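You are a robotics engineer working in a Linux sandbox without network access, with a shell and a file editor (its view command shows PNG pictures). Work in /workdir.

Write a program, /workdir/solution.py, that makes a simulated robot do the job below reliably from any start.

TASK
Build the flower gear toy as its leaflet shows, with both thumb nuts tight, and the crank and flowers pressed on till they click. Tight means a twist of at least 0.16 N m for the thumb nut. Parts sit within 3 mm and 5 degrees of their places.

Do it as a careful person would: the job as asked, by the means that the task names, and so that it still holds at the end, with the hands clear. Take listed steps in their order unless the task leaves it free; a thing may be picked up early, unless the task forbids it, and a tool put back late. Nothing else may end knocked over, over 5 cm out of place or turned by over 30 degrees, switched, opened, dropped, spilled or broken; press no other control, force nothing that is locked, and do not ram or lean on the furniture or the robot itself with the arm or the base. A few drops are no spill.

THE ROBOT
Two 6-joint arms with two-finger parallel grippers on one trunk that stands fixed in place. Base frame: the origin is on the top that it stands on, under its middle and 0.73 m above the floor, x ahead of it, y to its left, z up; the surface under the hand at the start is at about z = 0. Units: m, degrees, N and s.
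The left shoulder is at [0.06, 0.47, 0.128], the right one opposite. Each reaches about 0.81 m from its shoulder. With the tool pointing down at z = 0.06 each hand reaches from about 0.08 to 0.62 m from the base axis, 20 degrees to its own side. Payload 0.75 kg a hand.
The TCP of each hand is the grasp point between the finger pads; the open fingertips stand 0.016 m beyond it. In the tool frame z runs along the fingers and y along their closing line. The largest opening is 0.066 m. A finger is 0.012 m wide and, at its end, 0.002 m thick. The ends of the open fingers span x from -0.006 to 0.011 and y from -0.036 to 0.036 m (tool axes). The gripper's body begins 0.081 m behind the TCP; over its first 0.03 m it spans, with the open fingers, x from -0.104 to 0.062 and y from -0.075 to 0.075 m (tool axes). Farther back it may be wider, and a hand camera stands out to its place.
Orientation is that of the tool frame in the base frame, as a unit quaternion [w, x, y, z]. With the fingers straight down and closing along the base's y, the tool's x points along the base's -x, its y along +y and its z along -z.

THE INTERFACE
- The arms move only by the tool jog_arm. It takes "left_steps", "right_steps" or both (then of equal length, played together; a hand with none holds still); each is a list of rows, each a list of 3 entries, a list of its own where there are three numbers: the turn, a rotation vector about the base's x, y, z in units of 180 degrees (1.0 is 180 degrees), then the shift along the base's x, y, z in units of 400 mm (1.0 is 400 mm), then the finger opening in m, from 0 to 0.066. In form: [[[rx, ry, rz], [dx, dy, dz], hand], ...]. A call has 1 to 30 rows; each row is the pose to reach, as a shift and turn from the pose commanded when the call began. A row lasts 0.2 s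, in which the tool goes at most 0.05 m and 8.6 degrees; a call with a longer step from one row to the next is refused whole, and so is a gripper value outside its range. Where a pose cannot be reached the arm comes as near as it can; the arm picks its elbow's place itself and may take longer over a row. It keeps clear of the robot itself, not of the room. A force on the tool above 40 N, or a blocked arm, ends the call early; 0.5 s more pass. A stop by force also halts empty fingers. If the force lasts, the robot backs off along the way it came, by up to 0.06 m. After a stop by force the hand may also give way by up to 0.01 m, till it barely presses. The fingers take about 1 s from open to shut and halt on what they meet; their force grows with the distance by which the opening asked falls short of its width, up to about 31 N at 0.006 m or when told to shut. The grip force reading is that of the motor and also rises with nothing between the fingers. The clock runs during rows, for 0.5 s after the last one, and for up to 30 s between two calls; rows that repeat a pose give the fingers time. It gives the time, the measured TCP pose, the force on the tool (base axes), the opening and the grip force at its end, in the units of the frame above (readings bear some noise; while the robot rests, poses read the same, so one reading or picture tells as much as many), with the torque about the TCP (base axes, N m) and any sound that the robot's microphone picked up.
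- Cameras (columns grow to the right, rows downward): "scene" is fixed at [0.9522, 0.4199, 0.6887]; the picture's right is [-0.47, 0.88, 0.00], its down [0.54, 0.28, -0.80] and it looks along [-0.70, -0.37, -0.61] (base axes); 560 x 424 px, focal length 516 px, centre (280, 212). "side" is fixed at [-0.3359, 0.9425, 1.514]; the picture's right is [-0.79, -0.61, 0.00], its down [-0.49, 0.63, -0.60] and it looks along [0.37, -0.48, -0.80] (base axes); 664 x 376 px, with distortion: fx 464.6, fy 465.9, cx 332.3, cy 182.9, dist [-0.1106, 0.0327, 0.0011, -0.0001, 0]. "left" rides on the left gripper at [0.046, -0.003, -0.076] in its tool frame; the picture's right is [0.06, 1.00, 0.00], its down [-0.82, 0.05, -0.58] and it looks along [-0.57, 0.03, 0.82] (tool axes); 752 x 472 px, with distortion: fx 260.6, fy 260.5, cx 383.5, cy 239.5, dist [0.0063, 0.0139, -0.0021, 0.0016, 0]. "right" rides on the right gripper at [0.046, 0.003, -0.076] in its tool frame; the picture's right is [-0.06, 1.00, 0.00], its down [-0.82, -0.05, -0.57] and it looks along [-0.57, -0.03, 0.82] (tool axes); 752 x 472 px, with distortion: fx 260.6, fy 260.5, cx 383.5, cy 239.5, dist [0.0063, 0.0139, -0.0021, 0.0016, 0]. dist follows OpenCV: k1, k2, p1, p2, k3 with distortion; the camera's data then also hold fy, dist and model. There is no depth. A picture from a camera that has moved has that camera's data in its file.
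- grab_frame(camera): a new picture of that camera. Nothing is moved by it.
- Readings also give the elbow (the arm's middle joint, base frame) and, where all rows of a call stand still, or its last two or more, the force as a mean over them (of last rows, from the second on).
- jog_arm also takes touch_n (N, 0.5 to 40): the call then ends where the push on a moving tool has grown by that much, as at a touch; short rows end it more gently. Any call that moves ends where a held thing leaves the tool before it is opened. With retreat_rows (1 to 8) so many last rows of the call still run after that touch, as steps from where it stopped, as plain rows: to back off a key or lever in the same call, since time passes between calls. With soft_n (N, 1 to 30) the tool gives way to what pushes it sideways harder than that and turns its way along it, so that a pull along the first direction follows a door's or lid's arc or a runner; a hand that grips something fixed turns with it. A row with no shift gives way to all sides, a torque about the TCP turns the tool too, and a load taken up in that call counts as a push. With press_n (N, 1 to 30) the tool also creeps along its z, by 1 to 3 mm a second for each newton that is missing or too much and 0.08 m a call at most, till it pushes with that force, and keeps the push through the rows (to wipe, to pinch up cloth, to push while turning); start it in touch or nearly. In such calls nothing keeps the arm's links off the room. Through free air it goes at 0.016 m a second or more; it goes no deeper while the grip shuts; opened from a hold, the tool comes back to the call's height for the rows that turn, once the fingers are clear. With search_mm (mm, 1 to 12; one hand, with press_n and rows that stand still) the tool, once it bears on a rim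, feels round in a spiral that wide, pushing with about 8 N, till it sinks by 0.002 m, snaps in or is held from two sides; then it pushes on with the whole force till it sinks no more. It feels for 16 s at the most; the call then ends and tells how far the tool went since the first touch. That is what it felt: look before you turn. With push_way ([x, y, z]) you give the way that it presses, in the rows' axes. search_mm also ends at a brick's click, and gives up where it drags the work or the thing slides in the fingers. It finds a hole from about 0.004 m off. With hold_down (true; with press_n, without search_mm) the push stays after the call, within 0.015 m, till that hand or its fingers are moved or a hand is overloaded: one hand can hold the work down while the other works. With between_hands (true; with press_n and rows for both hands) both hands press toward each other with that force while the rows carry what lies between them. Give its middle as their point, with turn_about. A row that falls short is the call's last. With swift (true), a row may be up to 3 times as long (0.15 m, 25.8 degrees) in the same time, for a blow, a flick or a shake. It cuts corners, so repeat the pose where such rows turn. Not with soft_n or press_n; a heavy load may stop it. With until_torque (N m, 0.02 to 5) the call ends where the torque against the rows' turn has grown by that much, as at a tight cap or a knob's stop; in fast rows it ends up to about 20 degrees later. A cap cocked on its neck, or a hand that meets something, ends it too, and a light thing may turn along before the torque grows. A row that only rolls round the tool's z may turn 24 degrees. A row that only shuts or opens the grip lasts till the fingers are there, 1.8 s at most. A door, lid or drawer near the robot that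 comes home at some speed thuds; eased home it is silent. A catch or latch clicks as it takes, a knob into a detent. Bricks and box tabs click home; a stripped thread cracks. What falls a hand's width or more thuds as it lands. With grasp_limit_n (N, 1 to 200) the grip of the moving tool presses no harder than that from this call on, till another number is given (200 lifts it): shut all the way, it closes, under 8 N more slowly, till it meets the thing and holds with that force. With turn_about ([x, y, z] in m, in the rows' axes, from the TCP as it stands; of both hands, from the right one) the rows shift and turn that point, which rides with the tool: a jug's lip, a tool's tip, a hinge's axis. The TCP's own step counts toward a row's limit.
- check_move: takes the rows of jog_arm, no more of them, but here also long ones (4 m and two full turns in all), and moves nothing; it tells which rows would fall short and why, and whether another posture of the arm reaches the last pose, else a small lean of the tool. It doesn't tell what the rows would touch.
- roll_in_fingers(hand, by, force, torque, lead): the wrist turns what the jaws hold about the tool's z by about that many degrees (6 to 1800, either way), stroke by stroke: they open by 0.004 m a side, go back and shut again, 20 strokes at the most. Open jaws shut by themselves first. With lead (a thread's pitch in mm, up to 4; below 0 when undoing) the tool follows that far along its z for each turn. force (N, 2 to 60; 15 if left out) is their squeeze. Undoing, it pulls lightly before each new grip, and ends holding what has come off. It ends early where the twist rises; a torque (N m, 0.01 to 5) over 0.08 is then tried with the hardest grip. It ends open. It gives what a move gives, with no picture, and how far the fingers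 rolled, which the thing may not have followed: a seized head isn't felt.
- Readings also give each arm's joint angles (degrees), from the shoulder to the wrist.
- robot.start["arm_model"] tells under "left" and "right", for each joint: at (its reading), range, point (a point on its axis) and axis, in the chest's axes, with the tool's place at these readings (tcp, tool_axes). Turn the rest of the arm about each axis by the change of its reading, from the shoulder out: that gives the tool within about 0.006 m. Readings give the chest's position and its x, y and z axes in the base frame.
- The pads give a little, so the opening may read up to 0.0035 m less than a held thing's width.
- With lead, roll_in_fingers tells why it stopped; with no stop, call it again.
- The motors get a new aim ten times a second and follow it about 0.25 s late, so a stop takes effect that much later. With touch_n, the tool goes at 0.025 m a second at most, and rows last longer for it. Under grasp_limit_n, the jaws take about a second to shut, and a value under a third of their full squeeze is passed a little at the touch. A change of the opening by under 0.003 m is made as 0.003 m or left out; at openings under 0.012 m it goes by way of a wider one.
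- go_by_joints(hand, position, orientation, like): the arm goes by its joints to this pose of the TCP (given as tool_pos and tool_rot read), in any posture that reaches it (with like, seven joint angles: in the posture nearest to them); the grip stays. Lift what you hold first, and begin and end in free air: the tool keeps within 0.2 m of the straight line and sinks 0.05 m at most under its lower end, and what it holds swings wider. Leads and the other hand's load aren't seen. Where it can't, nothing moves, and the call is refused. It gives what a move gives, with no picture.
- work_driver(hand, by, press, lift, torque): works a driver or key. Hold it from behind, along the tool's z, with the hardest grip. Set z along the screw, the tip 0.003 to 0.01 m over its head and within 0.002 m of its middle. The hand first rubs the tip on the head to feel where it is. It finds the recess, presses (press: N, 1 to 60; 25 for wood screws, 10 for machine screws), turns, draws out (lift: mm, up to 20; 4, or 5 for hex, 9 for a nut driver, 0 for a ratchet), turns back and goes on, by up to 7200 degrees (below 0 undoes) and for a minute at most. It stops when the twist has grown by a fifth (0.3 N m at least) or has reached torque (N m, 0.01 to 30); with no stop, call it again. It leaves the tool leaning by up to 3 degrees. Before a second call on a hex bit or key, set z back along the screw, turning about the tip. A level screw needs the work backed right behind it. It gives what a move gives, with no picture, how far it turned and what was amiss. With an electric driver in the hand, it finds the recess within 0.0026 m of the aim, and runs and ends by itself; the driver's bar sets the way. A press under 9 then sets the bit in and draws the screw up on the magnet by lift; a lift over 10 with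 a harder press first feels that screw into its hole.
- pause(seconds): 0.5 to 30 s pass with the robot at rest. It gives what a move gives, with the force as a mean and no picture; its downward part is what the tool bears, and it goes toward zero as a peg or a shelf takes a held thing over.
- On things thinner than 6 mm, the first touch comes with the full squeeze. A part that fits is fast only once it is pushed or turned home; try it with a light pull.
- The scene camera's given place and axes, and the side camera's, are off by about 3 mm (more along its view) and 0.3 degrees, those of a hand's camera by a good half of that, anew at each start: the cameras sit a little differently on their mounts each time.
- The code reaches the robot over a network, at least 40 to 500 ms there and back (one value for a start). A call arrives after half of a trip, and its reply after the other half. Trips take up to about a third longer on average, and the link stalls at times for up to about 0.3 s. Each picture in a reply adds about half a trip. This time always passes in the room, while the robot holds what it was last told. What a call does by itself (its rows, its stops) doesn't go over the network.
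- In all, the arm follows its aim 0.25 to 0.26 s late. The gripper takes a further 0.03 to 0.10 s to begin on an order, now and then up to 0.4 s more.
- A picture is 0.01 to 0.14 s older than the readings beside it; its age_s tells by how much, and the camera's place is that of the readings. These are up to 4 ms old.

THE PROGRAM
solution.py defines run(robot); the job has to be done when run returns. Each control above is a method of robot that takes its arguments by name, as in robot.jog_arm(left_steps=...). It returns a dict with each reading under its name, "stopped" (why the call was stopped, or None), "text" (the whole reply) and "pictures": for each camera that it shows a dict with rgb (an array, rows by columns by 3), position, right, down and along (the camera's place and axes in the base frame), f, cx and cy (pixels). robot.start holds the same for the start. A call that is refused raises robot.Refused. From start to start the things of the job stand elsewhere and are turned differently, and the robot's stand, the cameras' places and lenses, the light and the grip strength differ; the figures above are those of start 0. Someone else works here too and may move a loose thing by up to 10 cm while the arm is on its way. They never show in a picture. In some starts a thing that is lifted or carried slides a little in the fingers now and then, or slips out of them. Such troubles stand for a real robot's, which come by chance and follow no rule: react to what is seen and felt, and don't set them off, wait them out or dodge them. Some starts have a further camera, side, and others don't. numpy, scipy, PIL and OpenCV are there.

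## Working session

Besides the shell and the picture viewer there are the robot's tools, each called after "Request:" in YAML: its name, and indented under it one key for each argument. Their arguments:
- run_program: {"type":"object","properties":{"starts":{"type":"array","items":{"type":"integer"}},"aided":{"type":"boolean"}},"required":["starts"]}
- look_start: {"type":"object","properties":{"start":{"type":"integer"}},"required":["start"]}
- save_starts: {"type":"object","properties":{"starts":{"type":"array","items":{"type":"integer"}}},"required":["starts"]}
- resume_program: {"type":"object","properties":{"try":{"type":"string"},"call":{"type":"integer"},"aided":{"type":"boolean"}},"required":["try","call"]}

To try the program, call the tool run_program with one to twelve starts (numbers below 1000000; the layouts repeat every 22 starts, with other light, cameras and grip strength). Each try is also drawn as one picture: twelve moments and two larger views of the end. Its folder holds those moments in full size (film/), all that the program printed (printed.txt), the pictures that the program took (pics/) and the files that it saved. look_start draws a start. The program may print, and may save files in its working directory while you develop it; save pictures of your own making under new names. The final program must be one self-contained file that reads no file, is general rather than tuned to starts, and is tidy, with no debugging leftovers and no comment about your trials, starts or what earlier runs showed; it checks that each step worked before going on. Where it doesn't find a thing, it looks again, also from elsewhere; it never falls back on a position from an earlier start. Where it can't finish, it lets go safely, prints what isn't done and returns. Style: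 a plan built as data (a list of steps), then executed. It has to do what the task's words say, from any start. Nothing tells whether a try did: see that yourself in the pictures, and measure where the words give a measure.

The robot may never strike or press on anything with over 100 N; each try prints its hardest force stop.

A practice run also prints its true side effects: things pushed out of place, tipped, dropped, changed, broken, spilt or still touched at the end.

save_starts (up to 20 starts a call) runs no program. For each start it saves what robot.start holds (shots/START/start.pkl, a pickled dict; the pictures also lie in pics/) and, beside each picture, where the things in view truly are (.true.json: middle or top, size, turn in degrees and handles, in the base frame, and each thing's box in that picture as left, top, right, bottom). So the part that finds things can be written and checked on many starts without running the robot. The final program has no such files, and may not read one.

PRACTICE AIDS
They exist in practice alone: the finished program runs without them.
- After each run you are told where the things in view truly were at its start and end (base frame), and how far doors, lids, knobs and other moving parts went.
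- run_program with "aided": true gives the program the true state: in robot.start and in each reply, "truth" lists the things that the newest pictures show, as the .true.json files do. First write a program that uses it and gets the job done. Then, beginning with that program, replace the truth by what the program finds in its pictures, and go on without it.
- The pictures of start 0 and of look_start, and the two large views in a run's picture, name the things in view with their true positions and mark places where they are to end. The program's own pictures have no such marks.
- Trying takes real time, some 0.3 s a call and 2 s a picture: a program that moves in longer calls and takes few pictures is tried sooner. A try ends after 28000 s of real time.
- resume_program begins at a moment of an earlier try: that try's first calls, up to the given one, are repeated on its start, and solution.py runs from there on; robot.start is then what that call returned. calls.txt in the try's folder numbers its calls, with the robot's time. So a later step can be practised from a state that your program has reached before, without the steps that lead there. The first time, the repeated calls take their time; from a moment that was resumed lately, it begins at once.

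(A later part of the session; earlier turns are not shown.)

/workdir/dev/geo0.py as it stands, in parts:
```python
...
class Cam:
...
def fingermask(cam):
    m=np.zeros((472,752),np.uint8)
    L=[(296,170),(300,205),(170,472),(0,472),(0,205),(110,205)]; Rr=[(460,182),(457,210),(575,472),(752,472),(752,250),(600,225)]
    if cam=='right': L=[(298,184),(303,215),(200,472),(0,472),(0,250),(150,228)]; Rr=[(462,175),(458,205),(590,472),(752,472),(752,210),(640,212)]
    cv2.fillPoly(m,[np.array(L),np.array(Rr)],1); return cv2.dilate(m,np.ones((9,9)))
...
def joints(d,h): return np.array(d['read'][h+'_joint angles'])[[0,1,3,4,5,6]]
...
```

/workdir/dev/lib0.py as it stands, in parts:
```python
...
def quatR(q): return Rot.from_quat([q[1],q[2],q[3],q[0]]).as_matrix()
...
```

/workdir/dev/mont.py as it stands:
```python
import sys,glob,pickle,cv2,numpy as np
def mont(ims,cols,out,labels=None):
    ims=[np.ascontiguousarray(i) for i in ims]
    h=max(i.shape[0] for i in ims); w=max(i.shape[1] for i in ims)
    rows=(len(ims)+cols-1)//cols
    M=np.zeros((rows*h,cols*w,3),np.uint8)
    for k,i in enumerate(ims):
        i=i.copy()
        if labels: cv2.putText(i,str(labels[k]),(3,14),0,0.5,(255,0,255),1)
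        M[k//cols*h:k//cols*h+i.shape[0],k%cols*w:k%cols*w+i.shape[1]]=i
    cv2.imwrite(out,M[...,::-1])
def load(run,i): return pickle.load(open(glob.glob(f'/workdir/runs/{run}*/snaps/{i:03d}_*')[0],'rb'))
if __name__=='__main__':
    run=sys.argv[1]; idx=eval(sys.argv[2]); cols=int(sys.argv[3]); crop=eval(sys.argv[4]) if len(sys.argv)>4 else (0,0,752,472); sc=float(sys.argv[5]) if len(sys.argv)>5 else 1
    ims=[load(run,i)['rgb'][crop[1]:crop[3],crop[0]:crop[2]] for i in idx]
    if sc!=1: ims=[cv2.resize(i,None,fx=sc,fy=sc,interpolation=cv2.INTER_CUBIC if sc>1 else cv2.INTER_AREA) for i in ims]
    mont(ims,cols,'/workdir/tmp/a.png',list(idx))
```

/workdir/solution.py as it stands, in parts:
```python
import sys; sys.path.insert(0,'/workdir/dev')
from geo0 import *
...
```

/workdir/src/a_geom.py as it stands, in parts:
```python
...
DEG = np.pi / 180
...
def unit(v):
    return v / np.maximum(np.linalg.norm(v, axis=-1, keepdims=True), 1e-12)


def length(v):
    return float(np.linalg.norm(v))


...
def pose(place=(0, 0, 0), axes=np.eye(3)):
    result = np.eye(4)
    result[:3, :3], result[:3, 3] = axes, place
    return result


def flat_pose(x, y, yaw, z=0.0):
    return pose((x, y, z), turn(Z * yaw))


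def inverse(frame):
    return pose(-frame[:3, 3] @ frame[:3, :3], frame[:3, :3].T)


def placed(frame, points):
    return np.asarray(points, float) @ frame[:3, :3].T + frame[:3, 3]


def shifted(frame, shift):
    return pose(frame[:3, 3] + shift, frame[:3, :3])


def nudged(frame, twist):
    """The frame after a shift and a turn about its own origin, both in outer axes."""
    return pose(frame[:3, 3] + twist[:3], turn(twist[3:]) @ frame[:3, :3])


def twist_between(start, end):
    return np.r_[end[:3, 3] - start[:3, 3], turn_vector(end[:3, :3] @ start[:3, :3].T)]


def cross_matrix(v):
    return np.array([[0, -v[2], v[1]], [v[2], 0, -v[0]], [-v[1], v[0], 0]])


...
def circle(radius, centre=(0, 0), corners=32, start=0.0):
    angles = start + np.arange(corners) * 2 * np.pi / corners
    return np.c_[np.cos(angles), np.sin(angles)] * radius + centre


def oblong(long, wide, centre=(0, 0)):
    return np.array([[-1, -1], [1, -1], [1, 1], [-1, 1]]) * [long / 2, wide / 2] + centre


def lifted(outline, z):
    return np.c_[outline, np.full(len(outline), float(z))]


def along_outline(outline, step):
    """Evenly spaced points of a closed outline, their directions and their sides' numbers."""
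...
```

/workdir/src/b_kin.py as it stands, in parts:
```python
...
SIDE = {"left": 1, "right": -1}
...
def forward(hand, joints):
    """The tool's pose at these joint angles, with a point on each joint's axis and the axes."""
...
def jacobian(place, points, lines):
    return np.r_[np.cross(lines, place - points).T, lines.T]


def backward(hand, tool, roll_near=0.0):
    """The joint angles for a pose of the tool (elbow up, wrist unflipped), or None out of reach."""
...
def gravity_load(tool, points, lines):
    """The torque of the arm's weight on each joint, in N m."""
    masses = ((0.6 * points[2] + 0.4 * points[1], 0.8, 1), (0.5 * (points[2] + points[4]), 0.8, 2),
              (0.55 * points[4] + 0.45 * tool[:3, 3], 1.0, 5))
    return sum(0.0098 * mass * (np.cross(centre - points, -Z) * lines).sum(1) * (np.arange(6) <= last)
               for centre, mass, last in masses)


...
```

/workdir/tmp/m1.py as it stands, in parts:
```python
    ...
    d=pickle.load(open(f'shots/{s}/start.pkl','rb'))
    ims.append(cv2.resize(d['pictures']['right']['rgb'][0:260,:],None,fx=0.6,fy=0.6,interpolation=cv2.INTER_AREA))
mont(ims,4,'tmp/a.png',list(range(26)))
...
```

```bash
cd /workdir; cat > tmp/t2.py <<'E'
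import sys,pickle; sys.path[:0]=['src','dev']
from b_kin import *
import geo0
np.set_printoptions(precision=2,suppress=True,linewidth=200)
L=pickle.load(open('runs/006_start1/log.pkl','rb'))
prev=None
for i,(h,ch,kw,r) in enumerate(L):
    if h!='left' or not 38<i<100: continue
    p,R,w=ch[-1]; qc=backward(h,pose(p*1000,R))/DEG
    q=backward(h,pose(np.array(r['left_tool_pos'])*1000,geo0.quatR(r['left_tool_rot'])))/DEG
    if prev is not None: print(i,len(ch),'dc',qc-prev[0],'dq',q-prev[1],'lead',qc-q)
    prev=qc,q
E
python3 tmp/t2.py
```

```text
40 2 dc [-0.12  0.08 -0.12  0.05  0.02 -0.15] dq [-0.02  0.02 -0.04 -0.06  0.1  -0.11] lead [ 0.1  -0.11 -0.76 -0.77 -0.02  0.77]
41 2 dc [-0.12  0.08 -0.12  0.05  0.02 -0.15] dq [-0.01 -0.01 -0.04  0.01  0.05 -0.03] lead [-0.01 -0.02 -0.84 -0.73 -0.05  0.64]
42 2 dc [-0.12  0.08 -0.12  0.05  0.02 -0.15] dq [-0.16 -0.01 -0.15  0.08  0.13 -0.23] lead [ 0.03  0.07 -0.81 -0.75 -0.16  0.71]
43 2 dc [-0.12  0.08 -0.12  0.05  0.02 -0.15] dq [-0.18 -0.05 -0.06  0.16 -0.   -0.16] lead [ 0.09  0.2  -0.87 -0.86 -0.14  0.72]
44 2 dc [-0.12  0.08 -0.12  0.05  0.02 -0.15] dq [-0.05 -0.05 -0.12  0.02 -0.16 -0.06] lead [ 0.02  0.33 -0.87 -0.83  0.04  0.63]
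45 2 dc [ 0.12 -0.08  0.12 -0.05 -0.02  0.15] dq [-0.02  0.   -0.04  0.01  0.04 -0.04] lead [ 0.17  0.25 -0.7  -0.9  -0.02  0.82]
46 2 dc [ 0.12 -0.08  0.12 -0.05 -0.02  0.15] dq [ 0.01  0.   -0.04  0.    0.04 -0.  ] lead [ 0.28  0.17 -0.54 -0.95 -0.09  0.98]
47 2 dc [ 0.12 -0.08  0.12 -0.05 -0.02  0.15] dq [ 0.   -0.01 -0.01  0.    0.02 -0.  ] lead [ 0.4   0.09 -0.41 -1.01 -0.12  1.13]
48 2 dc [ 0.12 -0.08  0.12 -0.05 -0.02  0.15] dq [ 0.01 -0.01  0.01 -0.01 -0.    0.02] lead [ 0.51  0.02 -0.3  -1.06 -0.14  1.27]
49 2 dc [ 0.12 -0.08  0.12 -0.05 -0.02  0.15] dq [ 0.07  0.03 -0.11  0.09  0.17  0.01] lead [ 0.56 -0.09 -0.07 -1.2  -0.33  1.42]
50 2 dc [ 0.12 -0.08  0.12 -0.05 -0.02  0.15] dq [ 0.28  0.01 -0.02 -0.11  0.05  0.33] lead [ 0.4  -0.18  0.07 -1.15 -0.4   1.24]
51 2 dc [ 0.12 -0.08  0.12 -0.05 -0.02  0.15] dq [ 0.07 -0.03  0.07 -0.06 -0.03  0.21] lead [ 0.46 -0.22  0.11 -1.15 -0.39  1.18]
52 2 dc [ 0.12 -0.08  0.12 -0.05 -0.02  0.15] dq [ 0.22 -0.    0.02 -0.06  0.01  0.14] lead [ 0.36 -0.3   0.21 -1.14 -0.42  1.2 ]
53 2 dc [ 0.12 -0.08  0.12 -0.05 -0.02  0.15] dq [ 0.07 -0.04  0.29 -0.07 -0.08  0.24] lead [ 0.42 -0.34  0.03 -1.12 -0.36  1.12]
54 2 dc [ 0.12 -0.08  0.12 -0.05 -0.02  0.16] dq [ 0.03 -0.1   0.2   0.11 -0.03 -0.13] lead [ 0.51 -0.32 -0.06 -1.28 -0.35  1.4 ]
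55 2 dc [ 0.12 -0.08  0.11 -0.05 -0.02  0.16] dq [ 0.14  0.02 -0.   -0.05  0.01  0.17] lead [ 0.49 -0.41  0.06 -1.28 -0.37  1.39]
56 2 dc [ 0.12 -0.08  0.11 -0.05 -0.02  0.16] dq [ 0.2   0.01  0.17 -0.29  0.04  0.4 ] lead [ 0.42 -0.5   0.01 -1.05 -0.43  1.14]
57 2 dc [-0.12  0.08 -0.11  0.05  0.02 -0.16] dq [-0.01 -0.02  0.01  0.    0.01 -0.01] lead [ 0.3  -0.4  -0.12 -1.   -0.42  0.99]
58 2 dc [-0.12  0.08 -0.11  0.05  0.02 -0.16] dq [ 0.01 -0.01  0.01 -0.01 -0.    0.02] lead [ 0.16 -0.32 -0.25 -0.94 -0.4   0.82]
59 2 dc [-0.12  0.08 -0.12  0.05  0.02 -0.16] dq [-0.05 -0.08  0.1   0.11 -0.12 -0.13] lead [ 0.08 -0.16 -0.46 -0.99 -0.26  0.8 ]
60 2 dc [-0.12  0.08 -0.12  0.05  0.02 -0.15] dq [-0.11 -0.1   0.09 -0.04 -0.09 -0.19] lead [ 0.07  0.02 -0.66 -0.9  -0.16  0.83]
61 2 dc [-0.12  0.08 -0.12  0.05  0.02 -0.15] dq [ 0.02  0.   -0.04 -0.02  0.05  0.13] lead [-0.07  0.1  -0.74 -0.82 -0.19  0.55]
62 2 dc [-0.12  0.08 -0.12  0.05  0.02 -0.15] dq [-0.24  0.07 -0.14  0.03  0.11 -0.38] lead [ 0.06  0.1  -0.71 -0.79 -0.28  0.77]
63 2 dc [-0.06 -0.16  0.24  0.01 -0.09 -0.05] dq [-0.01  0.   -0.06  0.01  0.06 -0.02] lead [ 0.   -0.06 -0.41 -0.79 -0.43  0.74]
64 2 dc [-0.06 -0.16  0.23  0.01 -0.09 -0.05] dq [-0.1  -0.06  0.12  0.02 -0.24 -0.09] lead [ 0.04 -0.16 -0.3  -0.8  -0.28  0.77]
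65 2 dc [-0.06 -0.16  0.23  0.01 -0.09 -0.06] dq [-0.04 -0.01  0.    0.11 -0.08 -0.09] lead [ 0.02 -0.3  -0.07 -0.9  -0.28  0.81]
66 2 dc [-0.06 -0.16  0.23  0.01 -0.09 -0.06] dq [-0.07 -0.    0.27  0.01  0.05 -0.07] lead [ 0.03 -0.45 -0.1  -0.9  -0.42  0.82]
67 2 dc [-0.06 -0.16  0.23  0.01 -0.09 -0.06] dq [ 0.02 -0.02  0.18 -0.02  0.    0.03] lead [-0.05 -0.59 -0.05 -0.87 -0.5   0.73]
68 2 dc [-0.06 -0.16  0.23  0.01 -0.09 -0.06] dq [-0.03 -0.17  0.21  0.01 -0.05 -0.03] lead [-0.08 -0.58 -0.03 -0.86 -0.54  0.7 ]
69 2 dc [ 0.06  0.16 -0.23 -0.01  0.09  0.06] dq [-0.   -0.07  0.16 -0.02 -0.25  0.03] lead [-0.01 -0.35 -0.43 -0.85 -0.21  0.73]
70 2 dc [ 0.06  0.16 -0.23 -0.01  0.09  0.06] dq [-0.04 -0.01 -0.03  0.02  0.03 -0.06] lead [ 0.09 -0.19 -0.63 -0.89 -0.15  0.84]
71 2 dc [ 0.06  0.16 -0.23 -0.01  0.09  0.06] dq [-0.01  0.   -0.06  0.01  0.06 -0.02] lead [ 0.16 -0.03 -0.8  -0.91 -0.13  0.92]
72 2 dc [ 0.06  0.16 -0.23 -0.01  0.09  0.06] dq [ 0.02  0.01 -0.1  -0.11  0.01  0.07] lead [ 0.2   0.11 -0.94 -0.82 -0.05  0.9 ]
73 2 dc [ 0.06  0.16 -0.23 -0.01  0.09  0.05] dq [-0.01 -0.08 -0.23  0.11  0.06  0.02] lead [ 0.27  0.35 -0.94 -0.94 -0.02  0.94]
74 2 dc [ 0.06  0.16 -0.24 -0.01  0.09  0.05] dq [-0.02  0.03 -0.28  0.03  0.08 -0.05] lead [ 0.35  0.47 -0.9  -0.98 -0.02  1.04]
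75 2 dc [ 0.06  0.16 -0.24 -0.01  0.09  0.05] dq [ 0.    0.02 -0.08  0.01  0.05 -0.01] lead [ 0.41  0.61 -1.06 -1.    0.02  1.11]
76 2 dc [ 0.06  0.16 -0.24 -0.01  0.09  0.05] dq [ 0.05  0.01 -0.24  0.    0.08  0.03] lead [ 0.41  0.76 -1.05 -1.01  0.03  1.13]
77 2 dc [ 0.06  0.16 -0.24 -0.01  0.09  0.05] dq [ 0.13 -0.01 -0.26 -0.03  0.1   0.08] lead [ 0.34  0.92 -1.04 -0.99  0.01  1.1 ]
78 2 dc [ 0.06  0.16 -0.24 -0.01  0.09  0.05] dq [ 0.02  0.11 -0.25  0.01  0.14  0.  ] lead [ 0.38  0.97 -1.02 -1.01 -0.04  1.15]
79 2 dc [ 0.06  0.16 -0.24 -0.01  0.09  0.05] dq [ 0.05  0.11 -0.09 -0.02 -0.02  0.06] lead [ 0.39  1.01 -1.17 -1.    0.07  1.14]
80 2 dc [ 0.06  0.16 -0.24 -0.01  0.09  0.05] dq [ 0.14  0.19 -0.44 -0.02  0.26  0.12] lead [ 0.31  0.97 -0.98 -0.99 -0.1   1.08]
81 2 dc [-0.06 -0.16  0.24  0.01 -0.09 -0.05] dq [-0.01  0.02 -0.04  0.    0.01 -0.01] lead [ 0.26  0.79 -0.7  -0.98 -0.2   1.04]
82 2 dc [-0.06 -0.16  0.24  0.01 -0.09 -0.05] dq [0. 0. 0. 0. 0. 0.] lead [ 0.2   0.63 -0.46 -0.97 -0.29  0.99]
83 2 dc [-0.06 -0.16  0.24  0.01 -0.09 -0.05] dq [ 0.01 -0.    0.02 -0.01 -0.02  0.02] lead [ 0.12  0.48 -0.24 -0.95 -0.36  0.91]
84 2 dc [-0.06 -0.16  0.24  0.01 -0.09 -0.05] dq [-0.01 -0.    0.04 -0.   -0.04  0.  ] lead [ 0.07  0.32 -0.05 -0.94 -0.41  0.86]
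85 2 dc [-0.06 -0.16  0.24  0.01 -0.09 -0.05] dq [-0.01 -0.04  0.27 -0.03 -0.22  0.03] lead [ 0.02  0.21 -0.08 -0.9  -0.27  0.77]
86 2 dc [-0.06 -0.16  0.24  0.01 -0.09 -0.05] dq [-0.11  0.04  0.1   0.15  0.1  -0.15] lead [ 0.07  0.01  0.06 -1.04 -0.46  0.87]
87 2 dc [ 0.   -0.07 -0.1   0.03  0.17 -0.04] dq [-0.01 -0.02  0.02  0.   -0.01 -0.01] lead [ 0.08 -0.04 -0.07 -1.01 -0.28  0.83]
88 2 dc [ 0.   -0.07 -0.1   0.02  0.17 -0.04] dq [-0.01 -0.03  0.05  0.   -0.02 -0.01] lead [ 0.09 -0.08 -0.22 -0.99 -0.1   0.8 ]
89 2 dc [ 0.   -0.07 -0.1   0.02  0.17 -0.04] dq [ 0.09 -0.06  0.06 -0.13  0.1   0.16] lead [-0.   -0.09 -0.37 -0.83 -0.03  0.61]
90 2 dc [ 0.   -0.07 -0.1   0.02  0.17 -0.04] dq [-0.02  0.01 -0.05  0.05  0.19 -0.17] lead [ 0.01 -0.17 -0.43 -0.86 -0.06  0.74]
91 2 dc [ 0.   -0.07 -0.1   0.02  0.17 -0.04] dq [ 0.    0.01 -0.07 -0.08  0.29  0.02] lead [ 0.01 -0.25 -0.46 -0.75 -0.18  0.69]
92 2 dc [ 0.   -0.07 -0.1   0.02  0.17 -0.04] dq [-0.01 -0.09  0.13  0.11  0.03 -0.07] lead [ 0.02 -0.23 -0.7  -0.83 -0.05  0.71]
93 2 dc [ 0.    0.07  0.1  -0.02 -0.17  0.04] dq [-0.02  0.   -0.09  0.02  0.08 -0.04] lead [ 0.04 -0.17 -0.5  -0.88 -0.3   0.79]
94 2 dc [ 0.    0.07  0.1  -0.02 -0.17  0.04] dq [-0.09 -0.04  0.    0.04  0.03 -0.11] lead [ 0.13 -0.06 -0.41 -0.94 -0.49  0.94]
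95 2 dc [ 0.    0.07  0.1  -0.02 -0.17  0.04] dq [ 0.03  0.03 -0.07 -0.02 -0.11  0.05] lead [ 0.09 -0.02 -0.23 -0.94 -0.55  0.93]
96 2 dc [ 0.    0.07  0.1  -0.02 -0.17  0.04] dq [-0.01 -0.06  0.11 -0.01 -0.21  0.02] lead [ 0.1   0.11 -0.24 -0.96 -0.51  0.95]
97 2 dc [ 0.    0.07  0.1  -0.02 -0.17  0.04] dq [ 0.02  0.    0.05 -0.04 -0.39  0.03] lead [ 0.09  0.18 -0.19 -0.94 -0.29  0.96]
98 2 dc [ 0.    0.07  0.1  -0.03 -0.17  0.04] dq [ 0.    0.05 -0.05  0.    0.   -0.  ] lead [ 0.09  0.21 -0.04 -0.97 -0.46  1.  ]
99 2 dc [ 0.    0.07  0.1  -0.03 -0.17  0.04] dq [-0.01 -0.01  0.03 -0.   -0.03 -0.  ] lead [ 0.09  0.28  0.03 -0.99 -0.6   1.04]
```

```bash
cd /workdir; cat > tmp/t3.py <<'E'
import sys,pickle,glob; sys.path[:0]=['src','dev']
from b_kin import *
import geo0
np.set_printoptions(precision=3,suppress=True,linewidth=200)
S=[pickle.load(open(f,'rb')) for f in sorted(glob.glob('runs/006_start1/snaps/*left*'))]
C=[pose(np.array(d['position'])*1000,geo0.Cam(d).R) for d in S]
T=[pose(np.array(d['read']['left_tool_pos'])*1000,geo0.quatR(d['read']['left_tool_rot'])) for d in S]
M=[inverse(t)@c for t,c in zip(T,C)]
Mm=pose(np.mean([m[:3,3] for m in M],0),Rotation.from_matrix([m[:3,:3] for m in M]).mean().as_matrix())
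print(Mm, np.std([twist_between(Mm,m) for m in M],0)*[1,1,1,57,57,57])
Q=np.array([backward('left',c@inverse(Mm)) for c in C])/DEG
J=np.array([geo0.joints(d,'left') for d in S])
print((Q-J).mean(0),(Q-J).std(0))
for j in range(6):
    st=np.arange(0.05,0.2,0.00002); a=np.abs(np.exp(2j*np.pi*Q[:,j][None]/st[:,None]).mean(1)); print(j,st[a.argmax()],a.max())
print(Q[40:70]-Q[40])
E
python3 tmp/t3.py
```

```text
[[  0.061  -0.817  -0.574  45.698]
 [  0.998   0.05    0.034  -2.919]
 [  0.001  -0.575   0.818 -76.877]
 [  0.      0.      0.      1.   ]] [0.356 0.292 0.181 0.051 0.059 0.06 ]
[-0.001 -0.066  0.063 -0.017 -0.029  0.039] [0.044 0.079 0.119 0.053 0.081 0.056]
0 0.1331399999999966 0.2714682124995943
1 0.19159999999999422 0.27692335742320423
2 0.16907999999999515 0.2435339293061555
3 0.19669999999999405 0.3097075662299159
4 0.09881999999999802 0.35226534746878635
5 0.16031999999999552 0.25843750753928335
[[ 0.     0.     0.     0.     0.     0.   ]
 [-0.145  0.026 -0.102  0.066 -0.003 -0.147]
 [-0.162 -0.04  -0.27   0.074  0.022 -0.167]
 [-0.185 -0.047 -0.301  0.088  0.031 -0.223]
 [-0.18  -0.043 -0.328  0.089  0.044 -0.215]
 [-0.186 -0.057 -0.327  0.091  0.047 -0.159]
 [-0.183 -0.036 -0.4    0.081  0.093 -0.14 ]
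 [-0.063 -0.061 -0.383  0.074  0.104  0.03 ]
 [ 0.184 -0.117 -0.296  0.082  0.064  0.277]
 [ 0.265 -0.064 -0.336  0.004  0.094  0.437]
 [ 0.465 -0.111 -0.244 -0.046  0.109  0.603]
 [ 0.501 -0.135  0.02  -0.078  0.075  0.694]
 [ 0.603 -0.163  0.145 -0.111  0.066  0.818]
 [ 0.77  -0.193  0.17  -0.194  0.06   1.043]
 [ 0.844 -0.206  0.335 -0.224  0.074  1.143]
 [ 0.852 -0.231  0.372 -0.233  0.058  1.148]
 [ 0.859 -0.264  0.402 -0.237  0.054  1.154]
 [ 0.851 -0.279  0.403 -0.237  0.051  1.042]
 [ 0.706 -0.274  0.374 -0.246  0.067  0.858]
 [ 0.707 -0.3    0.372 -0.253  0.066  0.869]
 [ 0.513 -0.311  0.326 -0.22   0.079  0.616]
 [ 0.506 -0.317  0.293 -0.214  0.08   0.607]
 [ 0.395 -0.385  0.375 -0.201  0.057  0.504]
 [ 0.38  -0.411  0.414 -0.195 -0.045  0.497]
 [ 0.36  -0.368  0.661 -0.173 -0.13   0.488]
 [ 0.308 -0.413  0.833 -0.167 -0.117  0.441]
 [ 0.26  -0.638  1.152 -0.129 -0.238  0.407]
 [ 0.256 -0.663  1.21  -0.125 -0.354  0.405]
 [ 0.228 -0.684  1.2   -0.114 -0.349  0.346]
 [ 0.207 -0.63   1.16  -0.133 -0.399  0.359]]
```

```bash
cd /workdir; cat > tmp/t4.py <<'E'
import sys,pickle; sys.path[:0]=['src','dev']
from b_kin import *
import geo0
np.set_printoptions(precision=2,suppress=True,linewidth=200)
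for run in ('006_start1','006_start2','006_start5'):
  L=pickle.load(open(f'runs/{run}/log.pkl','rb'))
  for hand in SIDE:
    A=[];y=[]
    for i,(h,ch,kw,r) in enumerate(L):
        if h!=hand or len(ch)<4: continue
        qs=[backward(h,pose(p*1000,R)) for p,R,w in ch]
        if any(q is None for q in qs): continue
        q=geo0.joints(dict(read=r),h); qc=qs[-1]/DEG
        if np.abs(q-qc).max()>4: continue
        s=np.zeros(6); band=np.array([.25,.8,.4,.4,.4,.3])
        for a,b in zip(qs,qs[1:]): s=np.clip(s+(b-a)/DEG,-band,band)
        A.append(np.c_[s/band,gravity_load(*forward(h,q*DEG)),np.ones(6)]); y.append(qc-q)
    A=np.array(A);y=np.array(y); print(run,hand,len(y),'load',A[:,:,1].mean(0))
    out=[]
    for j in range(6):
        x=np.linalg.solve(A[:,j].T@A[:,j]+np.diag([0,1e-3,0]),A[:,j].T@y[:,j]); out.append(np.r_[x,(y[:,j]-A[:,j]@x).std()])
    print(np.array(out).T)
E
python3 tmp/t4.py
```

```text
006_start1 left 45 load [0.   7.52 4.1  0.04 0.1  0.  ]
[[ 0.04  0.88  0.34  0.35  0.23 -0.14]
 [ 0.   -0.33  0.92  1.51 -0.45  0.  ]
 [ 0.12  2.33 -3.76 -0.58 -0.55  0.58]
 [ 0.36  0.38  0.6   0.92  0.67  0.69]]
006_start1 right 46 load [0.   7.6  4.1  0.04 0.09 0.  ]
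[[ 0.1   0.8   0.52  0.29  0.09 -0.19]
 [ 0.   -0.25 -1.2   1.    0.44 -0.  ]
 [ 0.06  1.39  4.89 -0.22 -0.4   0.19]
 [ 0.33  0.37  0.58  0.74  0.59  0.47]]
006_start2 left 45 load [0.   7.52 4.1  0.04 0.1  0.  ]
[[ 0.01  0.86  0.53  0.32  0.31 -0.17]
 [ 0.   -0.29  0.51  1.25  0.    0.  ]
 [ 0.09  2.09 -2.12 -0.5  -0.56  0.34]
 [ 0.37  0.4   0.62  0.89  0.7   0.71]]
006_start2 right 46 load [0.   7.61 4.1  0.04 0.09 0.  ]
[[ 0.15  0.85  0.5   0.37  0.14 -0.28]
 [ 0.   -0.3  -0.91  0.92  0.92 -0.  ]
 [ 0.07  1.68  3.8  -0.22 -0.44  0.17]
 [ 0.35  0.38  0.58  0.79  0.63  0.46]]
006_start5 left 45 load [0.   7.51 4.1  0.04 0.1  0.  ]
[[ 0.01  0.91  0.63  0.32  0.31 -0.14]
 [ 0.   -0.25  0.67  1.07 -0.48  0.  ]
 [ 0.09  1.85 -3.12 -0.45 -0.32  0.41]
 [ 0.32  0.39  0.57  0.78  0.63  0.58]]
006_start5 right 46 load [0.   7.6  4.1  0.04 0.09 0.  ]
[[ 0.13  0.87  0.42  0.36  0.08 -0.11]
 [ 0.   -0.25 -1.25  1.2   0.6   0.  ]
 [-0.01  1.42  4.89 -0.14 -0.27  0.06]
 [ 0.33  0.37  0.6   0.67  0.64  0.41]]
```

```bash
cd /workdir/src && cat > c_things.py <<'E'
from b_kin import *


# ---------------------------------------------------------------- the things' sizes (mm)

BASE_SIZE, BASE_TOP, AXLE_LINE = (320.0, 116.0), 24.0, 12.0
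HOLES = {"green": -94.2, "red": -42.6, "yellow": 6.0, "blue": 51.6, "pink": 94.2}
POSTS = {"left": -140.5, "right": 140.5}
SLOT = oblong(60.6, 4.8, (0, -44))
BOARD_SIZE, BOARD_TOP = (240.0, 220.0), 17.0
E
cat > d_sight.py <<'E'
from c_things import *


# ---------------------------------------------------------------- pictures

def reported_pose(picture):
    axes = np.column_stack([picture["right"], picture["down"], picture["along"]])
    return pose(np.array(picture["position"]) * 1000, Rotation.from_matrix(axes).as_matrix())


class View:
    """A hand camera's picture, freed of distortion, with the camera's pose."""

    def __init__(self, hand, picture, joints, width):
        self.hand, self.joints, self.width = hand, joints, width
        self.focal = np.array([picture["f"], picture.get("fy", picture["f"])])
        self.centre = np.array([picture["cx"], picture["cy"]])
        lens = np.array([[self.focal[0], 0, self.centre[0]], [0, self.focal[1], self.centre[1]], [0, 0, 1]])
        self.size = np.array(picture["rgb"].shape[1::-1])
        maps = cv2.initUndistortRectifyMap(lens, np.array(picture.get("dist", [0.0] * 5)), None, lens,
                                           tuple(self.size), cv2.CV_32FC1)
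        self.rgb = cv2.remap(picture["rgb"], *maps, cv2.INTER_CUBIC)
        inside = cv2.remap(np.ones(self.rgb.shape[:2], np.uint8), *maps, cv2.INTER_NEAREST)
        self.blind = 1 - cv2.erode(inside, np.ones((5, 5)), borderValue=0)
        self.smooth = cv2.GaussianBlur(self.rgb.astype(np.float32), (0, 0), 0.6)
        self.pose = reported_pose(picture)

    @property
    def eye(self):
        return self.pose[:3, 3]

    def ahead(self, points):
        return (points - self.eye) @ self.pose[:3, :3]

    def pixels(self, points):
        local = self.ahead(points)
        return local[..., :2] / np.maximum(local[..., 2:], 1.0) * self.focal + self.centre

    def rays(self, pixels):
        flat = (np.asarray(pixels, float) - self.centre) / self.focal
        return unit(np.concatenate([flat, np.ones_like(flat[..., :1])], -1) @ self.pose[:3, :3].T)

    def on_level(self, pixels, z):
        rays = self.rays(pixels)
        return self.eye + rays * ((z - self.eye[2]) / np.minimum(rays[..., 2:], -1e-3))

    def shows(self, points, blind=None):
        at = self.pixels(np.atleast_2d(points))[None]
        return sampled(self.blind if blind is None else blind, at, cv2.INTER_NEAREST, 1)[0] == 0

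    def paint(self, mask, corners, value=1, origin=(0, 0)):
        """Fills the outline of a convex body, given by its corners."""
        corners = corners[self.ahead(corners)[:, 2] > 8]
        if len(corners) > 2:
            at = np.round(np.clip(self.pixels(corners) - origin, -5000, 5000) * 16).astype(np.int32)
            cv2.fillConvexPoly(mask, cv2.convexHull(at), value, shift=4)


def sampled(image, pixels, method=cv2.INTER_LINEAR, outside=0):
    pixels = np.clip(pixels, -1e4, 1e4).astype(np.float32)
    return cv2.remap(image, pixels[..., 0], pixels[..., 1], method, borderValue=outside)


class Edges:
    """Model edge points matched to the steps that a picture shows across them.

    A one-channel image has to fall outward; in a colour image any step counts."""

    def __init__(self, view, image, points, ways, reach, least=4.0, blind=None):
        blind = view.blind if blind is None else blind
        self.view = view
        self.open = view.shows(points, blind) if len(points) else np.zeros(0, bool)
        self.found = self.open.copy()
        self.pixels, self.normals = np.zeros((2, len(points), 2))
        self.offsets, self.strength = np.zeros((2, len(points)))
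        if not self.open.any():
            return
        at = view.pixels(points[self.open])
        tangents = unit(view.pixels(points[self.open] + 0.01 * ways[self.open]) - at)
        normals = np.c_[-tangents[:, 1], tangents[:, 0]]
        steps = np.arange(-np.ceil(reach) - 1, np.ceil(reach) + 1.1, 0.5)
        lines = at[:, None] + steps[:, None] * normals[:, None]
        profile = sum(sampled(image, lines + side * tangents[:, None]) for side in (-0.8, 0, 0.8)) / 3
        fall = profile[:, :-2] - profile[:, 2:]
        fall = np.linalg.norm(fall, axis=2) if fall.ndim == 3 else fall
        fall[sampled(blind, lines[:, 1:-1], cv2.INTER_NEAREST, 1) > 0] = np.nan
        before, here, after = fall[:, :-2], fall[:, 1:-1], fall[:, 2:]
        peaks = (here >= before) & (here >= after) & (here > least)
        best = np.argmax(np.where(peaks, here * np.exp(-0.5 * (steps[2:-2] / reach) ** 2), 0), 1)
        rows = np.arange(len(at))
        before, here, after = (np.nan_to_num(a[rows, best]) for a in (before, here, after))
        offsets = steps[best + 2] + 0.25 * (before - after) / np.minimum(before - 2 * here + after, -1e-6)
        self.found[self.open] = peaks[rows, best]
        self.offsets[self.open], self.strength[self.open] = offsets, here
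        self.pixels[self.open], self.normals[self.open] = at + offsets[:, None] * normals, normals

    def share(self, within=1.0):
        return float((self.found & (np.abs(self.offsets) < within)).sum() / max(self.open.sum(), 1))

    def misfit(self, points):
        """For the matched points: the gaps to the picture's edges, and how a shift of each closes them."""
        points, normals = points[self.found], self.normals[self.found] * self.view.focal
        local = self.view.ahead(points)
        gaps = ((self.pixels[self.found] - self.view.pixels(points)) * self.normals[self.found]).sum(1)
        slope = np.c_[normals, -(normals * local[:, :2]).sum(1) / local[:, 2]] / local[:, 2:]
        return gaps, slope @ self.view.pose[:3, :3].T, points


def twist_slope(slope, points, about):
    return np.c_[slope, np.cross(points - about, slope)]


def robust_weights(gaps, scale):
    return 1 / (1 + (gaps / scale) ** 2) ** 2 / scale ** 2


def shrinking(reach, last=2.0):
    reaches = [last, last]
    while reaches[0] < reach:
        reaches.insert(0, reaches[0] * 1.7)
    return reaches
E
cat > e_survey.py <<'E'
from d_sight import *


# ---------------------------------------------------------------- where the hands and the fixtures truly are

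class Fixture:
    """A flat thing on the table whose top edges tell a camera where it is."""

    def __init__(self, size, top, colour, holes=()):
        self.size, self.top, self.colour = size, top, np.float32(colour)
        outlines = [(oblong(*size), 4.0, 1)] + [(hole, 1.5, -1) for hole in holes]
        parts = [(lifted(at, top), lifted(way, 0) * sense)
                 for outline, step, sense in outlines for at, way, _ in [along_outline(outline, step)]]
        self.points, self.ways = (np.concatenate(column) for column in zip(*parts))


WARM, PALE = (1, 0, -0.5), (0, 0.3, 0.7)
FIXTURES = {
    "base": Fixture(BASE_SIZE, BASE_TOP, WARM, [SLOT] + [circle(3.1, (u, AXLE_LINE)) for u in HOLES.values()]),
}
OFFSET, FLEX, STAND, LOCAL, MOUNT = slice(0, 6), slice(6, 12), slice(12, 15), slice(15, 21), slice(21, 27)
ARM_SPREAD = np.r_[[2.5 * DEG] * 6, [0.15 * DEG] * 6, [1.0] * 3, [0.3] * 3, [0.07 * DEG] * 3, [1.8] * 3, [0.25 * DEG] * 3]


class Survey:
    """One Kalman filter for each arm's errors, its camera's seat, and the fixtures' places."""

    def __init__(self, mounts):
        self.mounts, self.slots, self.known = mounts, {}, set()
        spreads = []
        for name in list(SIDE) + list(FIXTURES):
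            spread = ARM_SPREAD if name in SIDE else [30.0, 30.0, 0.2]
            self.slots[name] = np.arange(len(spread)) + len(spreads)
            spreads += list(spread)
        self.state, self.cover = np.zeros(len(spreads)), np.diag(np.square(spreads))
        self.last_seen_from = {hand: 0 * Z for hand in SIDE}

    def frame(self, name):
        return flat_pose(*self.state[self.slots[name]])

    def doubt(self, name, shift, yaw):
        slot = self.slots[name]
        self.cover[slot, slot] += np.square([shift, shift, yaw])

    def put(self, name, x, y, yaw):
        slot = self.slots[name]
        self.state[slot] = x, y, yaw
        self.cover[slot, :] = self.cover[:, slot] = 0
        self.doubt(name, 20.0, 0.1)
        self.known.add(name)

    def _bend(self, hand, joints):
        errors = self.state[self.slots[hand]]
        return errors[OFFSET] + errors[FLEX] * (gravity_load(*forward(hand, joints)) - USUAL_LOAD)

    def _local(self, hand):
        return nudged(np.eye(4), self.state[self.slots[hand]][LOCAL])

    def mount(self, hand):
        return nudged(self.mounts[hand], self.state[self.slots[hand]][MOUNT])

    def tool(self, hand, joints):
        """The tool's true pose at these readings."""
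        tool = forward(hand, joints + self._bend(hand, joints))[0]
        return shifted(tool, self.state[self.slots[hand]][STAND]) @ self._local(hand)

    def joints_for(self, hand, tool, roll_near=0.0):
        """The readings at which the tool truly has this pose, or None out of reach."""
        tool = shifted(tool @ inverse(self._local(hand)), -self.state[self.slots[hand]][STAND])
        true = backward(hand, tool, roll_near)
        if true is None:
            return None
        return true - self._bend(hand, true - self.state[self.slots[hand]][OFFSET])

    def _camera_slope(self, view):
        """How the camera shifts and turns with each entry of the state."""
        tool = self.tool(view.hand, view.joints)
        view.pose = tool @ self.mount(view.hand)
        _, points, lines = forward(view.hand, view.joints + self._bend(view.hand, view.joints))
        joints = jacobian(view.eye, points, lines)
        own = np.kron(np.eye(2), tool[:3, :3])
        local = own.copy()
        local[:3, 3:] = -cross_matrix(view.eye - tool[:3, 3]) @ tool[:3, :3]
        slope = np.zeros((6, len(self.state)))
        load = gravity_load(*forward(view.hand, view.joints)) - USUAL_LOAD
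        slope[:, self.slots[view.hand]] = np.c_[joints, joints * load, np.eye(6)[:, :3], local, own]
        return slope

    def _fixture_slope(self, name, slope, points, view, camera):
        rows = -twist_slope(slope, points, view.eye) @ camera
        rows[:, self.slots[name]] += twist_slope(slope, points, self.frame(name)[:3, 3])[:, [0, 1, 5]]
        return rows

    def advance(self, view, strain=1.0):
        """The local error fades with the way gone since the last picture."""
        tool = forward(view.hand, view.joints)[0]
        marker = tool[:3, 3] + 100 * tool[:3, 0]
        keep = 0.9 * np.exp(-length(marker - self.last_seen_from[view.hand]) / 80)
        self.last_seen_from[view.hand] = marker
        slot = self.slots[view.hand][LOCAL]
        self.state[slot] *= keep
        self.cover[slot, :] *= keep
        self.cover[:, slot] *= keep
        self.cover[slot, slot] += ARM_SPREAD[LOCAL] ** 2 * (strain ** 2 - keep ** 2)
        view.pose = self.tool(view.hand, view.joints) @ self.mount(view.hand)

    def _match(self, view, name, image, reach, blind):
        frame, fixture = self.frame(name), FIXTURES[name]
        return Edges(view, image, placed(frame, fixture.points), fixture.ways @ frame[:3, :3].T, reach, blind=blind)

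    def _reach(self, view, name, image, blind):
        edges = self._match(view, name, image, 3, blind)
        if edges.open.sum() < 15:
            return None
        edges.found = edges.open
        _, slope, points = edges.misfit(placed(self.frame(name), FIXTURES[name].points))
        rows = self._fixture_slope(name, slope, points, view, self._camera_slope(view))
        return float(np.clip(3 * np.sqrt(np.percentile(((rows @ self.cover) * rows).sum(1), 75)), 3, 30))

    def locate(self, view, names, blind=None):
        """Fits the fixtures' edges in a picture. Gives for each one in view the share of its edges that fit."""
        images = {name: view.smooth @ FIXTURES[name].colour for name in names}
        reaches = {name: self._reach(view, name, images[name], blind) for name in names}
        reaches = {name: reach for name, reach in reaches.items() if reach}
        if not reaches:
            return {}
        before, prior = self.state.copy(), np.linalg.inv(self.cover)
        for reach in shrinking(max(reaches.values())):
            matches = {name: self._match(view, name, images[name], reach, blind) for name in reaches}
            for _ in range(3):
                camera = self._camera_slope(view)
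                information, pull = prior.copy(), prior @ (before - self.state)
                for name, edges in matches.items():
                    gaps, slope, points = edges.misfit(placed(self.frame(name), FIXTURES[name].points))
                    rows = self._fixture_slope(name, slope, points, view, camera)
                    weighted = rows.T * robust_weights(gaps, reach / 2.5)
                    information += weighted @ rows
                    pull += weighted @ gaps
                self.state += np.linalg.solve(information, pull)
        self._camera_slope(view)
        shares = {name: self._match(view, name, images[name], 2, blind).share() for name in reaches}
        change = self.state - before
        view.surprise = float(change @ prior @ change)
        if min(shares.values()) > 0.5:
            self.cover = np.linalg.inv(information)
        else:
            self.state = before
            self._camera_slope(view)
        return shares

    def search(self, view, name, near, span=(70, 70), yaws=np.arange(-104, -75, 2) * DEG):
        """Finds a fixture's oblong in a picture by its colour, and takes that as its place."""
        fixture, cell, rim = FIXTURES[name], 2.0, 8.0
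        image, seen = view.smooth @ fixture.colour, (view.blind == 0).astype(np.float32)
        inner = tuple(int(side / cell) | 1 for side in fixture.size)
        bands = [tuple(side + int(grow * rim / cell) for side in inner) for grow in (-2, 0, 2)]
        extent = [np.arange(-half, half + 1, cell) for half in np.array(fixture.size) / 2 + max(span) + rim]
        grid = np.stack([*np.meshgrid(*extent), np.full((len(extent[1]), len(extent[0])), fixture.top)], -1)
        best = (-np.inf, None)
        for yaw in yaws:
            points = placed(flat_pose(*near, yaw), grid)
            at = view.pixels(points)
            weight = sampled(seen, at)
            sums = [cv2.boxFilter(np.dstack([sampled(image, at) * weight, weight]), -1, band, normalize=False,
                                  borderType=cv2.BORDER_CONSTANT) for band in bands]
            inside, outside = sums[1] - sums[0], sums[2] - sums[1]
            score = inside[..., 0] / (inside[..., 1] + 50) - outside[..., 0] / (outside[..., 1] + 1)
            score[(np.abs(points[..., :2] - near) > span).any(-1)] = -np.inf
            index = np.unravel_index(np.argmax(score), score.shape)
            best = max(best, (score[index], (*points[index][:2], yaw)), key=lambda entry: entry[0])
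        self.put(name, *best[1])
E
sed -i 's/^JOINT_RANGE = \(.*\)$/JOINT_RANGE = \1\nUSUAL_LOAD = np.array([0.0, 7.0, 4.0, 0.0, 0.0, 0.0])/' b_kin.py
cd /workdir; cat > dev/off.py <<'E'
import sys,pickle,glob,time; sys.path[:0]=['/workdir/src','/workdir/dev']
from e_survey import *
import geo0
from mont import mont
np.set_printoptions(precision=2,suppress=True,linewidth=200)
def read_pose(r,h):
    q=r[h+'_tool_rot']; return pose(np.array(r[h+'_tool_pos'])*1000,Rotation.from_quat([*q[1:],q[0]]).as_matrix())
def mounts_of(start): return {h:inverse(read_pose(start,h))@reported_pose(start['pictures'][h]) for h in SIDE}
def old_views(run,start):
    M=mounts_of(pickle.load(open(f'/workdir/shots/{start}/start.pkl','rb'))); V=[]
    for f in sorted(glob.glob(f'/workdir/runs/{run}_start{start}/snaps/*')):
        d=pickle.load(open(f,'rb')); h=d['cam']
        if h not in SIDE: continue
        v=View(h,d,backward(h,reported_pose(d)@inverse(M[h]),geo0.joints(d,h)[5]*DEG),d['read'][h+'_width']*1000)
        v.blind|=cv2.dilate(geo0.fingermask(h),np.ones((9,9))); v.truth=d['truth']; v.name=f[-22:]; V.append(v)
    return M,V
def dots(im,at,col=(255,0,255),sc=1):
    for p in at:
        if np.abs(p).max()<5000: cv2.circle(im,tuple(np.round(((p+.5)*sc-.5)*16).astype(int)),8,col,-1,cv2.LINE_AA,4)
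E
cat > tmp/t5.py <<'E'
import sys; sys.path[:0]=['dev']
from off import *
for st in (1,2,5):
    M,V=old_views('006',st); S=Survey(M)
    for i,v in enumerate(V):
        if not(i<36 or 115<=i<151): continue
        t=time.time(); S.advance(v); p0=v.pose.copy()
        if 'base' not in S.known: S.search(v,'base',(285,0)); print(S.state[-3:])
        sh=S.locate(v,['base'])
        if st==1 or min(sh.values(),default=1)<0.8: print(i,v.hand,sh,'%.1f'%getattr(v,'surprise',-1),twist_between(p0,v.pose)*[1,1,1,57,57,57],'%.2fs'%(time.time()-t))
    for h in SIDE: e=S.state[S.slots[h]]; print(h,e[OFFSET]/DEG,e[FLEX]/DEG,e[STAND],e[MOUNT]*[1,1,1,57,57,57])
    print(S.state[-3:]*[1,1,57.3],[t for t in V[0].truth if 'base' in t['name']])
E
python3 tmp/t5.py
```

```text
[291.39 -34.86  -1.68]
0 left {'base': 0.98125} 0.7 [-1.05 -1.5  -0.03 -1.09  1.49  0.89] 0.09s
1 left {'base': 0.9791666666666666} 2.1 [-0.65 -1.28  0.3   0.09 -0.04  0.29] 0.04s
2 left {'base': 0.9770114942528736} 1.4 [-0.87  0.12  0.24  0.16  0.1   0.02] 0.02s
3 left {'base': 0.9940476190476191} 1.0 [ 1.4  -0.64 -0.1   0.13  0.02  0.3 ] 0.01s
4 left {'base': 0.9923371647509579} 0.6 [ 0.47 -0.01  0.26  0.03  0.03  0.05] 0.01s
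5 left {'base': 0.98} 2.3 [-0.89 -0.38  0.18 -0.04  0.07 -0.08] 0.01s
6 left {'base': 0.9779005524861878} 2.1 [ 0.16  1.   -0.58 -0.07  0.06  0.07] 0.01s
7 left {'base': 0.9852941176470589} 1.4 [-0.27  0.1  -0.06  0.02  0.   -0.06] 0.02s
8 left {'base': 0.9945205479452055} 1.3 [-1.13 -0.12 -0.12 -0.06  0.01 -0.24] 0.02s
9 left {'base': 0.9928825622775801} 4.0 [-3.67 -1.96 -0.55  0.04 -0.02 -0.49] 0.01s
10 left {'base': 1.0} 0.8 [ 1.05  0.42 -0.11 -0.03  0.02  0.13] 0.01s
11 left {'base': 0.9825174825174825} 0.9 [ 0.48  0.25 -0.08  0.01 -0.01  0.07] 0.01s
12 left {'base': 1.0} 0.6 [ 0.15  0.09  0.07 -0.01 -0.    0.01] 0.01s
13 left {'base': 0.9932432432432432} 1.8 [-1.12 -0.37  0.08  0.01  0.02 -0.21] 0.01s
14 left {'base': 0.993006993006993} 2.6 [ 1.37  0.07  0.19 -0.04  0.    0.2 ] 0.01s
15 left {'base': 0.9897959183673469} 1.9 [-1.94 -1.02 -0.33 -0.01 -0.02 -0.31] 0.01s
16 left {'base': 0.9818181818181818} 0.6 [-1.14 -0.37 -0.09  0.03  0.03 -0.14] 0.01s
17 left {'base': 0.9966216216216216} 1.2 [-0.08  0.07 -0.17 -0.03  0.01  0.02] 0.01s
18 left {'base': 0.9808917197452229} 0.5 [0.68 0.13 0.07 0.03 0.01 0.1 ] 0.01s
19 left {'base': 0.9883720930232558} 3.9 [ 0.25 -0.02  0.29 -0.03 -0.02  0.12] 0.01s
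20 left {'base': 0.9859550561797753} 0.5 [-0.57 -0.22 -0.04 -0.04  0.01 -0.08] 0.02s
21 left {'base': 0.9900662251655629} 1.0 [-2.09 -0.82 -0.1  -0.01 -0.   -0.33] 0.01s
22 left {'base': 0.985239852398524} 1.9 [-2.07 -0.96 -0.14 -0.01  0.06 -0.28] 0.01s
23 left {'base': 0.9923664122137404} 0.3 [ 0.55  0.24 -0.11 -0.03  0.01  0.09] 0.01s
24 left {'base': 0.9722222222222222} 1.6 [0.26 0.09 0.01 0.01 0.04 0.06] 0.01s
25 left {'base': 0.9929328621908127} 2.5 [ 0.41  0.25 -0.02  0.01 -0.01  0.13] 0.01s
26 left {'base': 0.992619926199262} 3.2 [ 0.74  0.19  0.14 -0.07  0.01  0.06] 0.01s
27 left {'base': 0.9893238434163701} 10.8 [ 0.11  0.17  0.9  -0.09  0.04 -0.08] 0.01s
28 left {'base': 0.9905660377358491} 1.8 [ 0.67  0.07 -0.14  0.01  0.03  0.11] 0.02s
29 left {'base': 0.9790209790209791} 1.1 [-0.24 -0.07 -0.08  0.04  0.   -0.02] 0.01s
30 left {'base': 0.9835164835164835} 0.2 [ 0.44  0.1  -0.02 -0.02 -0.    0.06] 0.01s
31 left {'base': 0.9964285714285714} 0.5 [ 0.07 -0.03 -0.07  0.01 -0.01  0.01] 0.01s
32 left {'base': 0.9793388429752066} 2.9 [ 0.52 -0.06  0.38  0.02  0.05 -0.02] 0.01s
33 left {'base': 0.9963636363636363} 2.1 [ 0.22  0.23 -0.04 -0.   -0.01  0.03] 0.01s
34 left {'base': 0.9880952380952381} 1.0 [ 0.4   0.07 -0.04 -0.02 -0.02  0.02] 0.01s
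35 left {'base': 0.9925925925925926} 2.2 [ 0.62 -0.07  0.25 -0.03 -0.01  0.06] 0.01s
115 right {'base': 0.9805825242718447} 0.7 [-4.44 -3.47 -0.58 -0.01  0.69  1.3 ] 0.04s
116 right {'base': 0.9880478087649402} 2.0 [ 2.21  0.52 -0.1  -0.19 -0.23  0.17] 0.03s
117 right {'base': 0.99} 1.0 [ 0.55 -0.32 -0.56  0.04 -0.01  0.1 ] 0.02s
118 right {'base': 0.9925093632958801} 2.0 [ 1.98 -0.57  0.02  0.17 -0.06  0.17] 0.02s
119 right {'base': 0.9894179894179894} 0.2 [ 0.12 -0.14 -0.02 -0.   -0.    0.02] 0.01s
120 right {'base': 0.9948186528497409} 0.9 [ 0.05 -0.06 -0.25 -0.02  0.06  0.  ] 0.01s
121 right {'base': 0.9866666666666667} 3.7 [ 0.43  0.85  0.36  0.06 -0.   -0.03] 0.01s
122 right {'base': 0.996309963099631} 1.3 [ 0.16  0.17 -0.04 -0.07 -0.01 -0.04] 0.01s
123 right {'base': 0.9701492537313433} 11.3 [-0.9  -0.81  0.09 -0.1   0.02 -0.04] 0.01s
124 right {'base': 0.9961089494163424} 1.1 [-0.15  0.12 -0.3  -0.02 -0.01  0.04] 0.01s
125 right {'base': 0.9930795847750865} 0.6 [ 0.08  0.05  0.08  0.03  0.01 -0.05] 0.01s
126 right {'base': 0.9632352941176471} 0.2 [ 0.15 -0.07  0.02  0.   -0.02 -0.  ] 0.01s
127 right {'base': 0.9888888888888889} 1.0 [ 0.1   0.11 -0.2  -0.01 -0.04 -0.05] 0.01s
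128 right {'base': 0.9436619718309859} 0.7 [-0.07 -0.06 -0.21 -0.03  0.01 -0.02] 0.01s
129 right {'base': 1.0} 1.4 [ 0.26 -0.04 -0.09 -0.02 -0.03 -0.05] 0.01s
130 right {'base': 0.9702970297029703} 0.5 [ 0.06  0.21 -0.07 -0.03  0.03  0.  ] 0.01s
131 right {'base': 0.9933554817275747} 1.4 [-0.21 -0.    0.13  0.03  0.05  0.  ] 0.01s
132 right {'base': 0.9899665551839465} 1.0 [-0.29  0.06 -0.1   0.    0.01  0.01] 0.01s
133 right {'base': 0.9877551020408163} 0.5 [ 0.11  0.07  0.05  0.   -0.01 -0.03] 0.01s
134 right {'base': 0.9786324786324786} 0.2 [ 0.01 -0.11  0.08  0.03  0.   -0.  ] 0.01s
135 right {'base': 0.9883268482490273} 1.9 [-0.11  0.28  0.01  0.01  0.01 -0.07] 0.01s
136 right {'base': 0.993006993006993} 0.8 [-0.22  0.08 -0.01  0.02  0.01 -0.  ] 0.01s
137 right {'base': 0.988} 0.1 [ 0.03 -0.02 -0.06 -0.01 -0.    0.01] 0.01s
138 right {'base': 0.9880952380952381} 1.7 [ 0.15 -0.19 -0.14 -0.02 -0.06 -0.03] 0.02s
139 right {'base': 0.9928571428571429} 0.8 [-0.06  0.05  0.21  0.    0.02  0.02] 0.01s
140 right {'base': 0.992} 2.9 [-0.36  0.21  0.07 -0.02  0.02 -0.12] 0.01s
141 right {'base': 0.9928057553956835} 1.9 [-0.03  0.09  0.15  0.03  0.01  0.05] 0.01s
142 right {'base': 0.9922779922779923} 2.2 [ 0.1   0.15 -0.24  0.07 -0.03 -0.02] 0.01s
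143 right {'base': 0.9696969696969697} 0.6 [-0.05  0.15  0.18 -0.02 -0.01 -0.02] 0.01s
144 right {'base': 0.9844961240310077} 0.7 [ 0.21  0.15  0.03 -0.02 -0.    0.05] 0.01s
145 right {'base': 0.9836065573770492} 0.3 [ 0.06 -0.13 -0.    0.01 -0.02 -0.  ] 0.01s
146 right {'base': 0.9834983498349835} 2.0 [-0.06 -0.15 -0.06 -0.06  0.   -0.06] 0.01s
147 right {'base': 0.9870550161812298} 3.4 [ 0.24  0.2  -0.01  0.   -0.07 -0.03] 0.02s
148 right {'base': 0.9911894273127754} 0.4 [-0.04 -0.11 -0.1   0.01 -0.02  0.03] 0.01s
149 right {'base': 0.9817518248175182} 0.7 [0.15 0.23 0.15 0.01 0.   0.01] 0.01s
150 right {'base': 1.0} 0.3 [ 0.08 -0.06 -0.09 -0.   -0.01  0.  ] 0.01s
left [-0.17 -0.16 -0.13  1.36 -0.45  0.67] [ 0.   -0.    0.08  0.11  0.01  0.  ] [ 0.09  1.58 -1.1 ] [ 2.88 -0.   -0.79 -0.08 -0.01 -0.01]
right [-0.32  0.21 -0.19  0.61 -0.12 -2.01] [ 0.   -0.    0.05 -0.09  0.06 -0.  ] [-0.08 -1.58 -0.48] [ 0.85  0.96 -0.88  0.03  0.04 -0.03]Traceback (most recent call last):
  File "/workdir/tmp/t5.py", line 12, in <module>
    print(S.state[-3:]*[1,1,57.3],[t for t in V[0].truth if 'base' in t['name']])
                                              ^^^^^^^^^^
TypeError: 'NoneType' object is not iterable
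```

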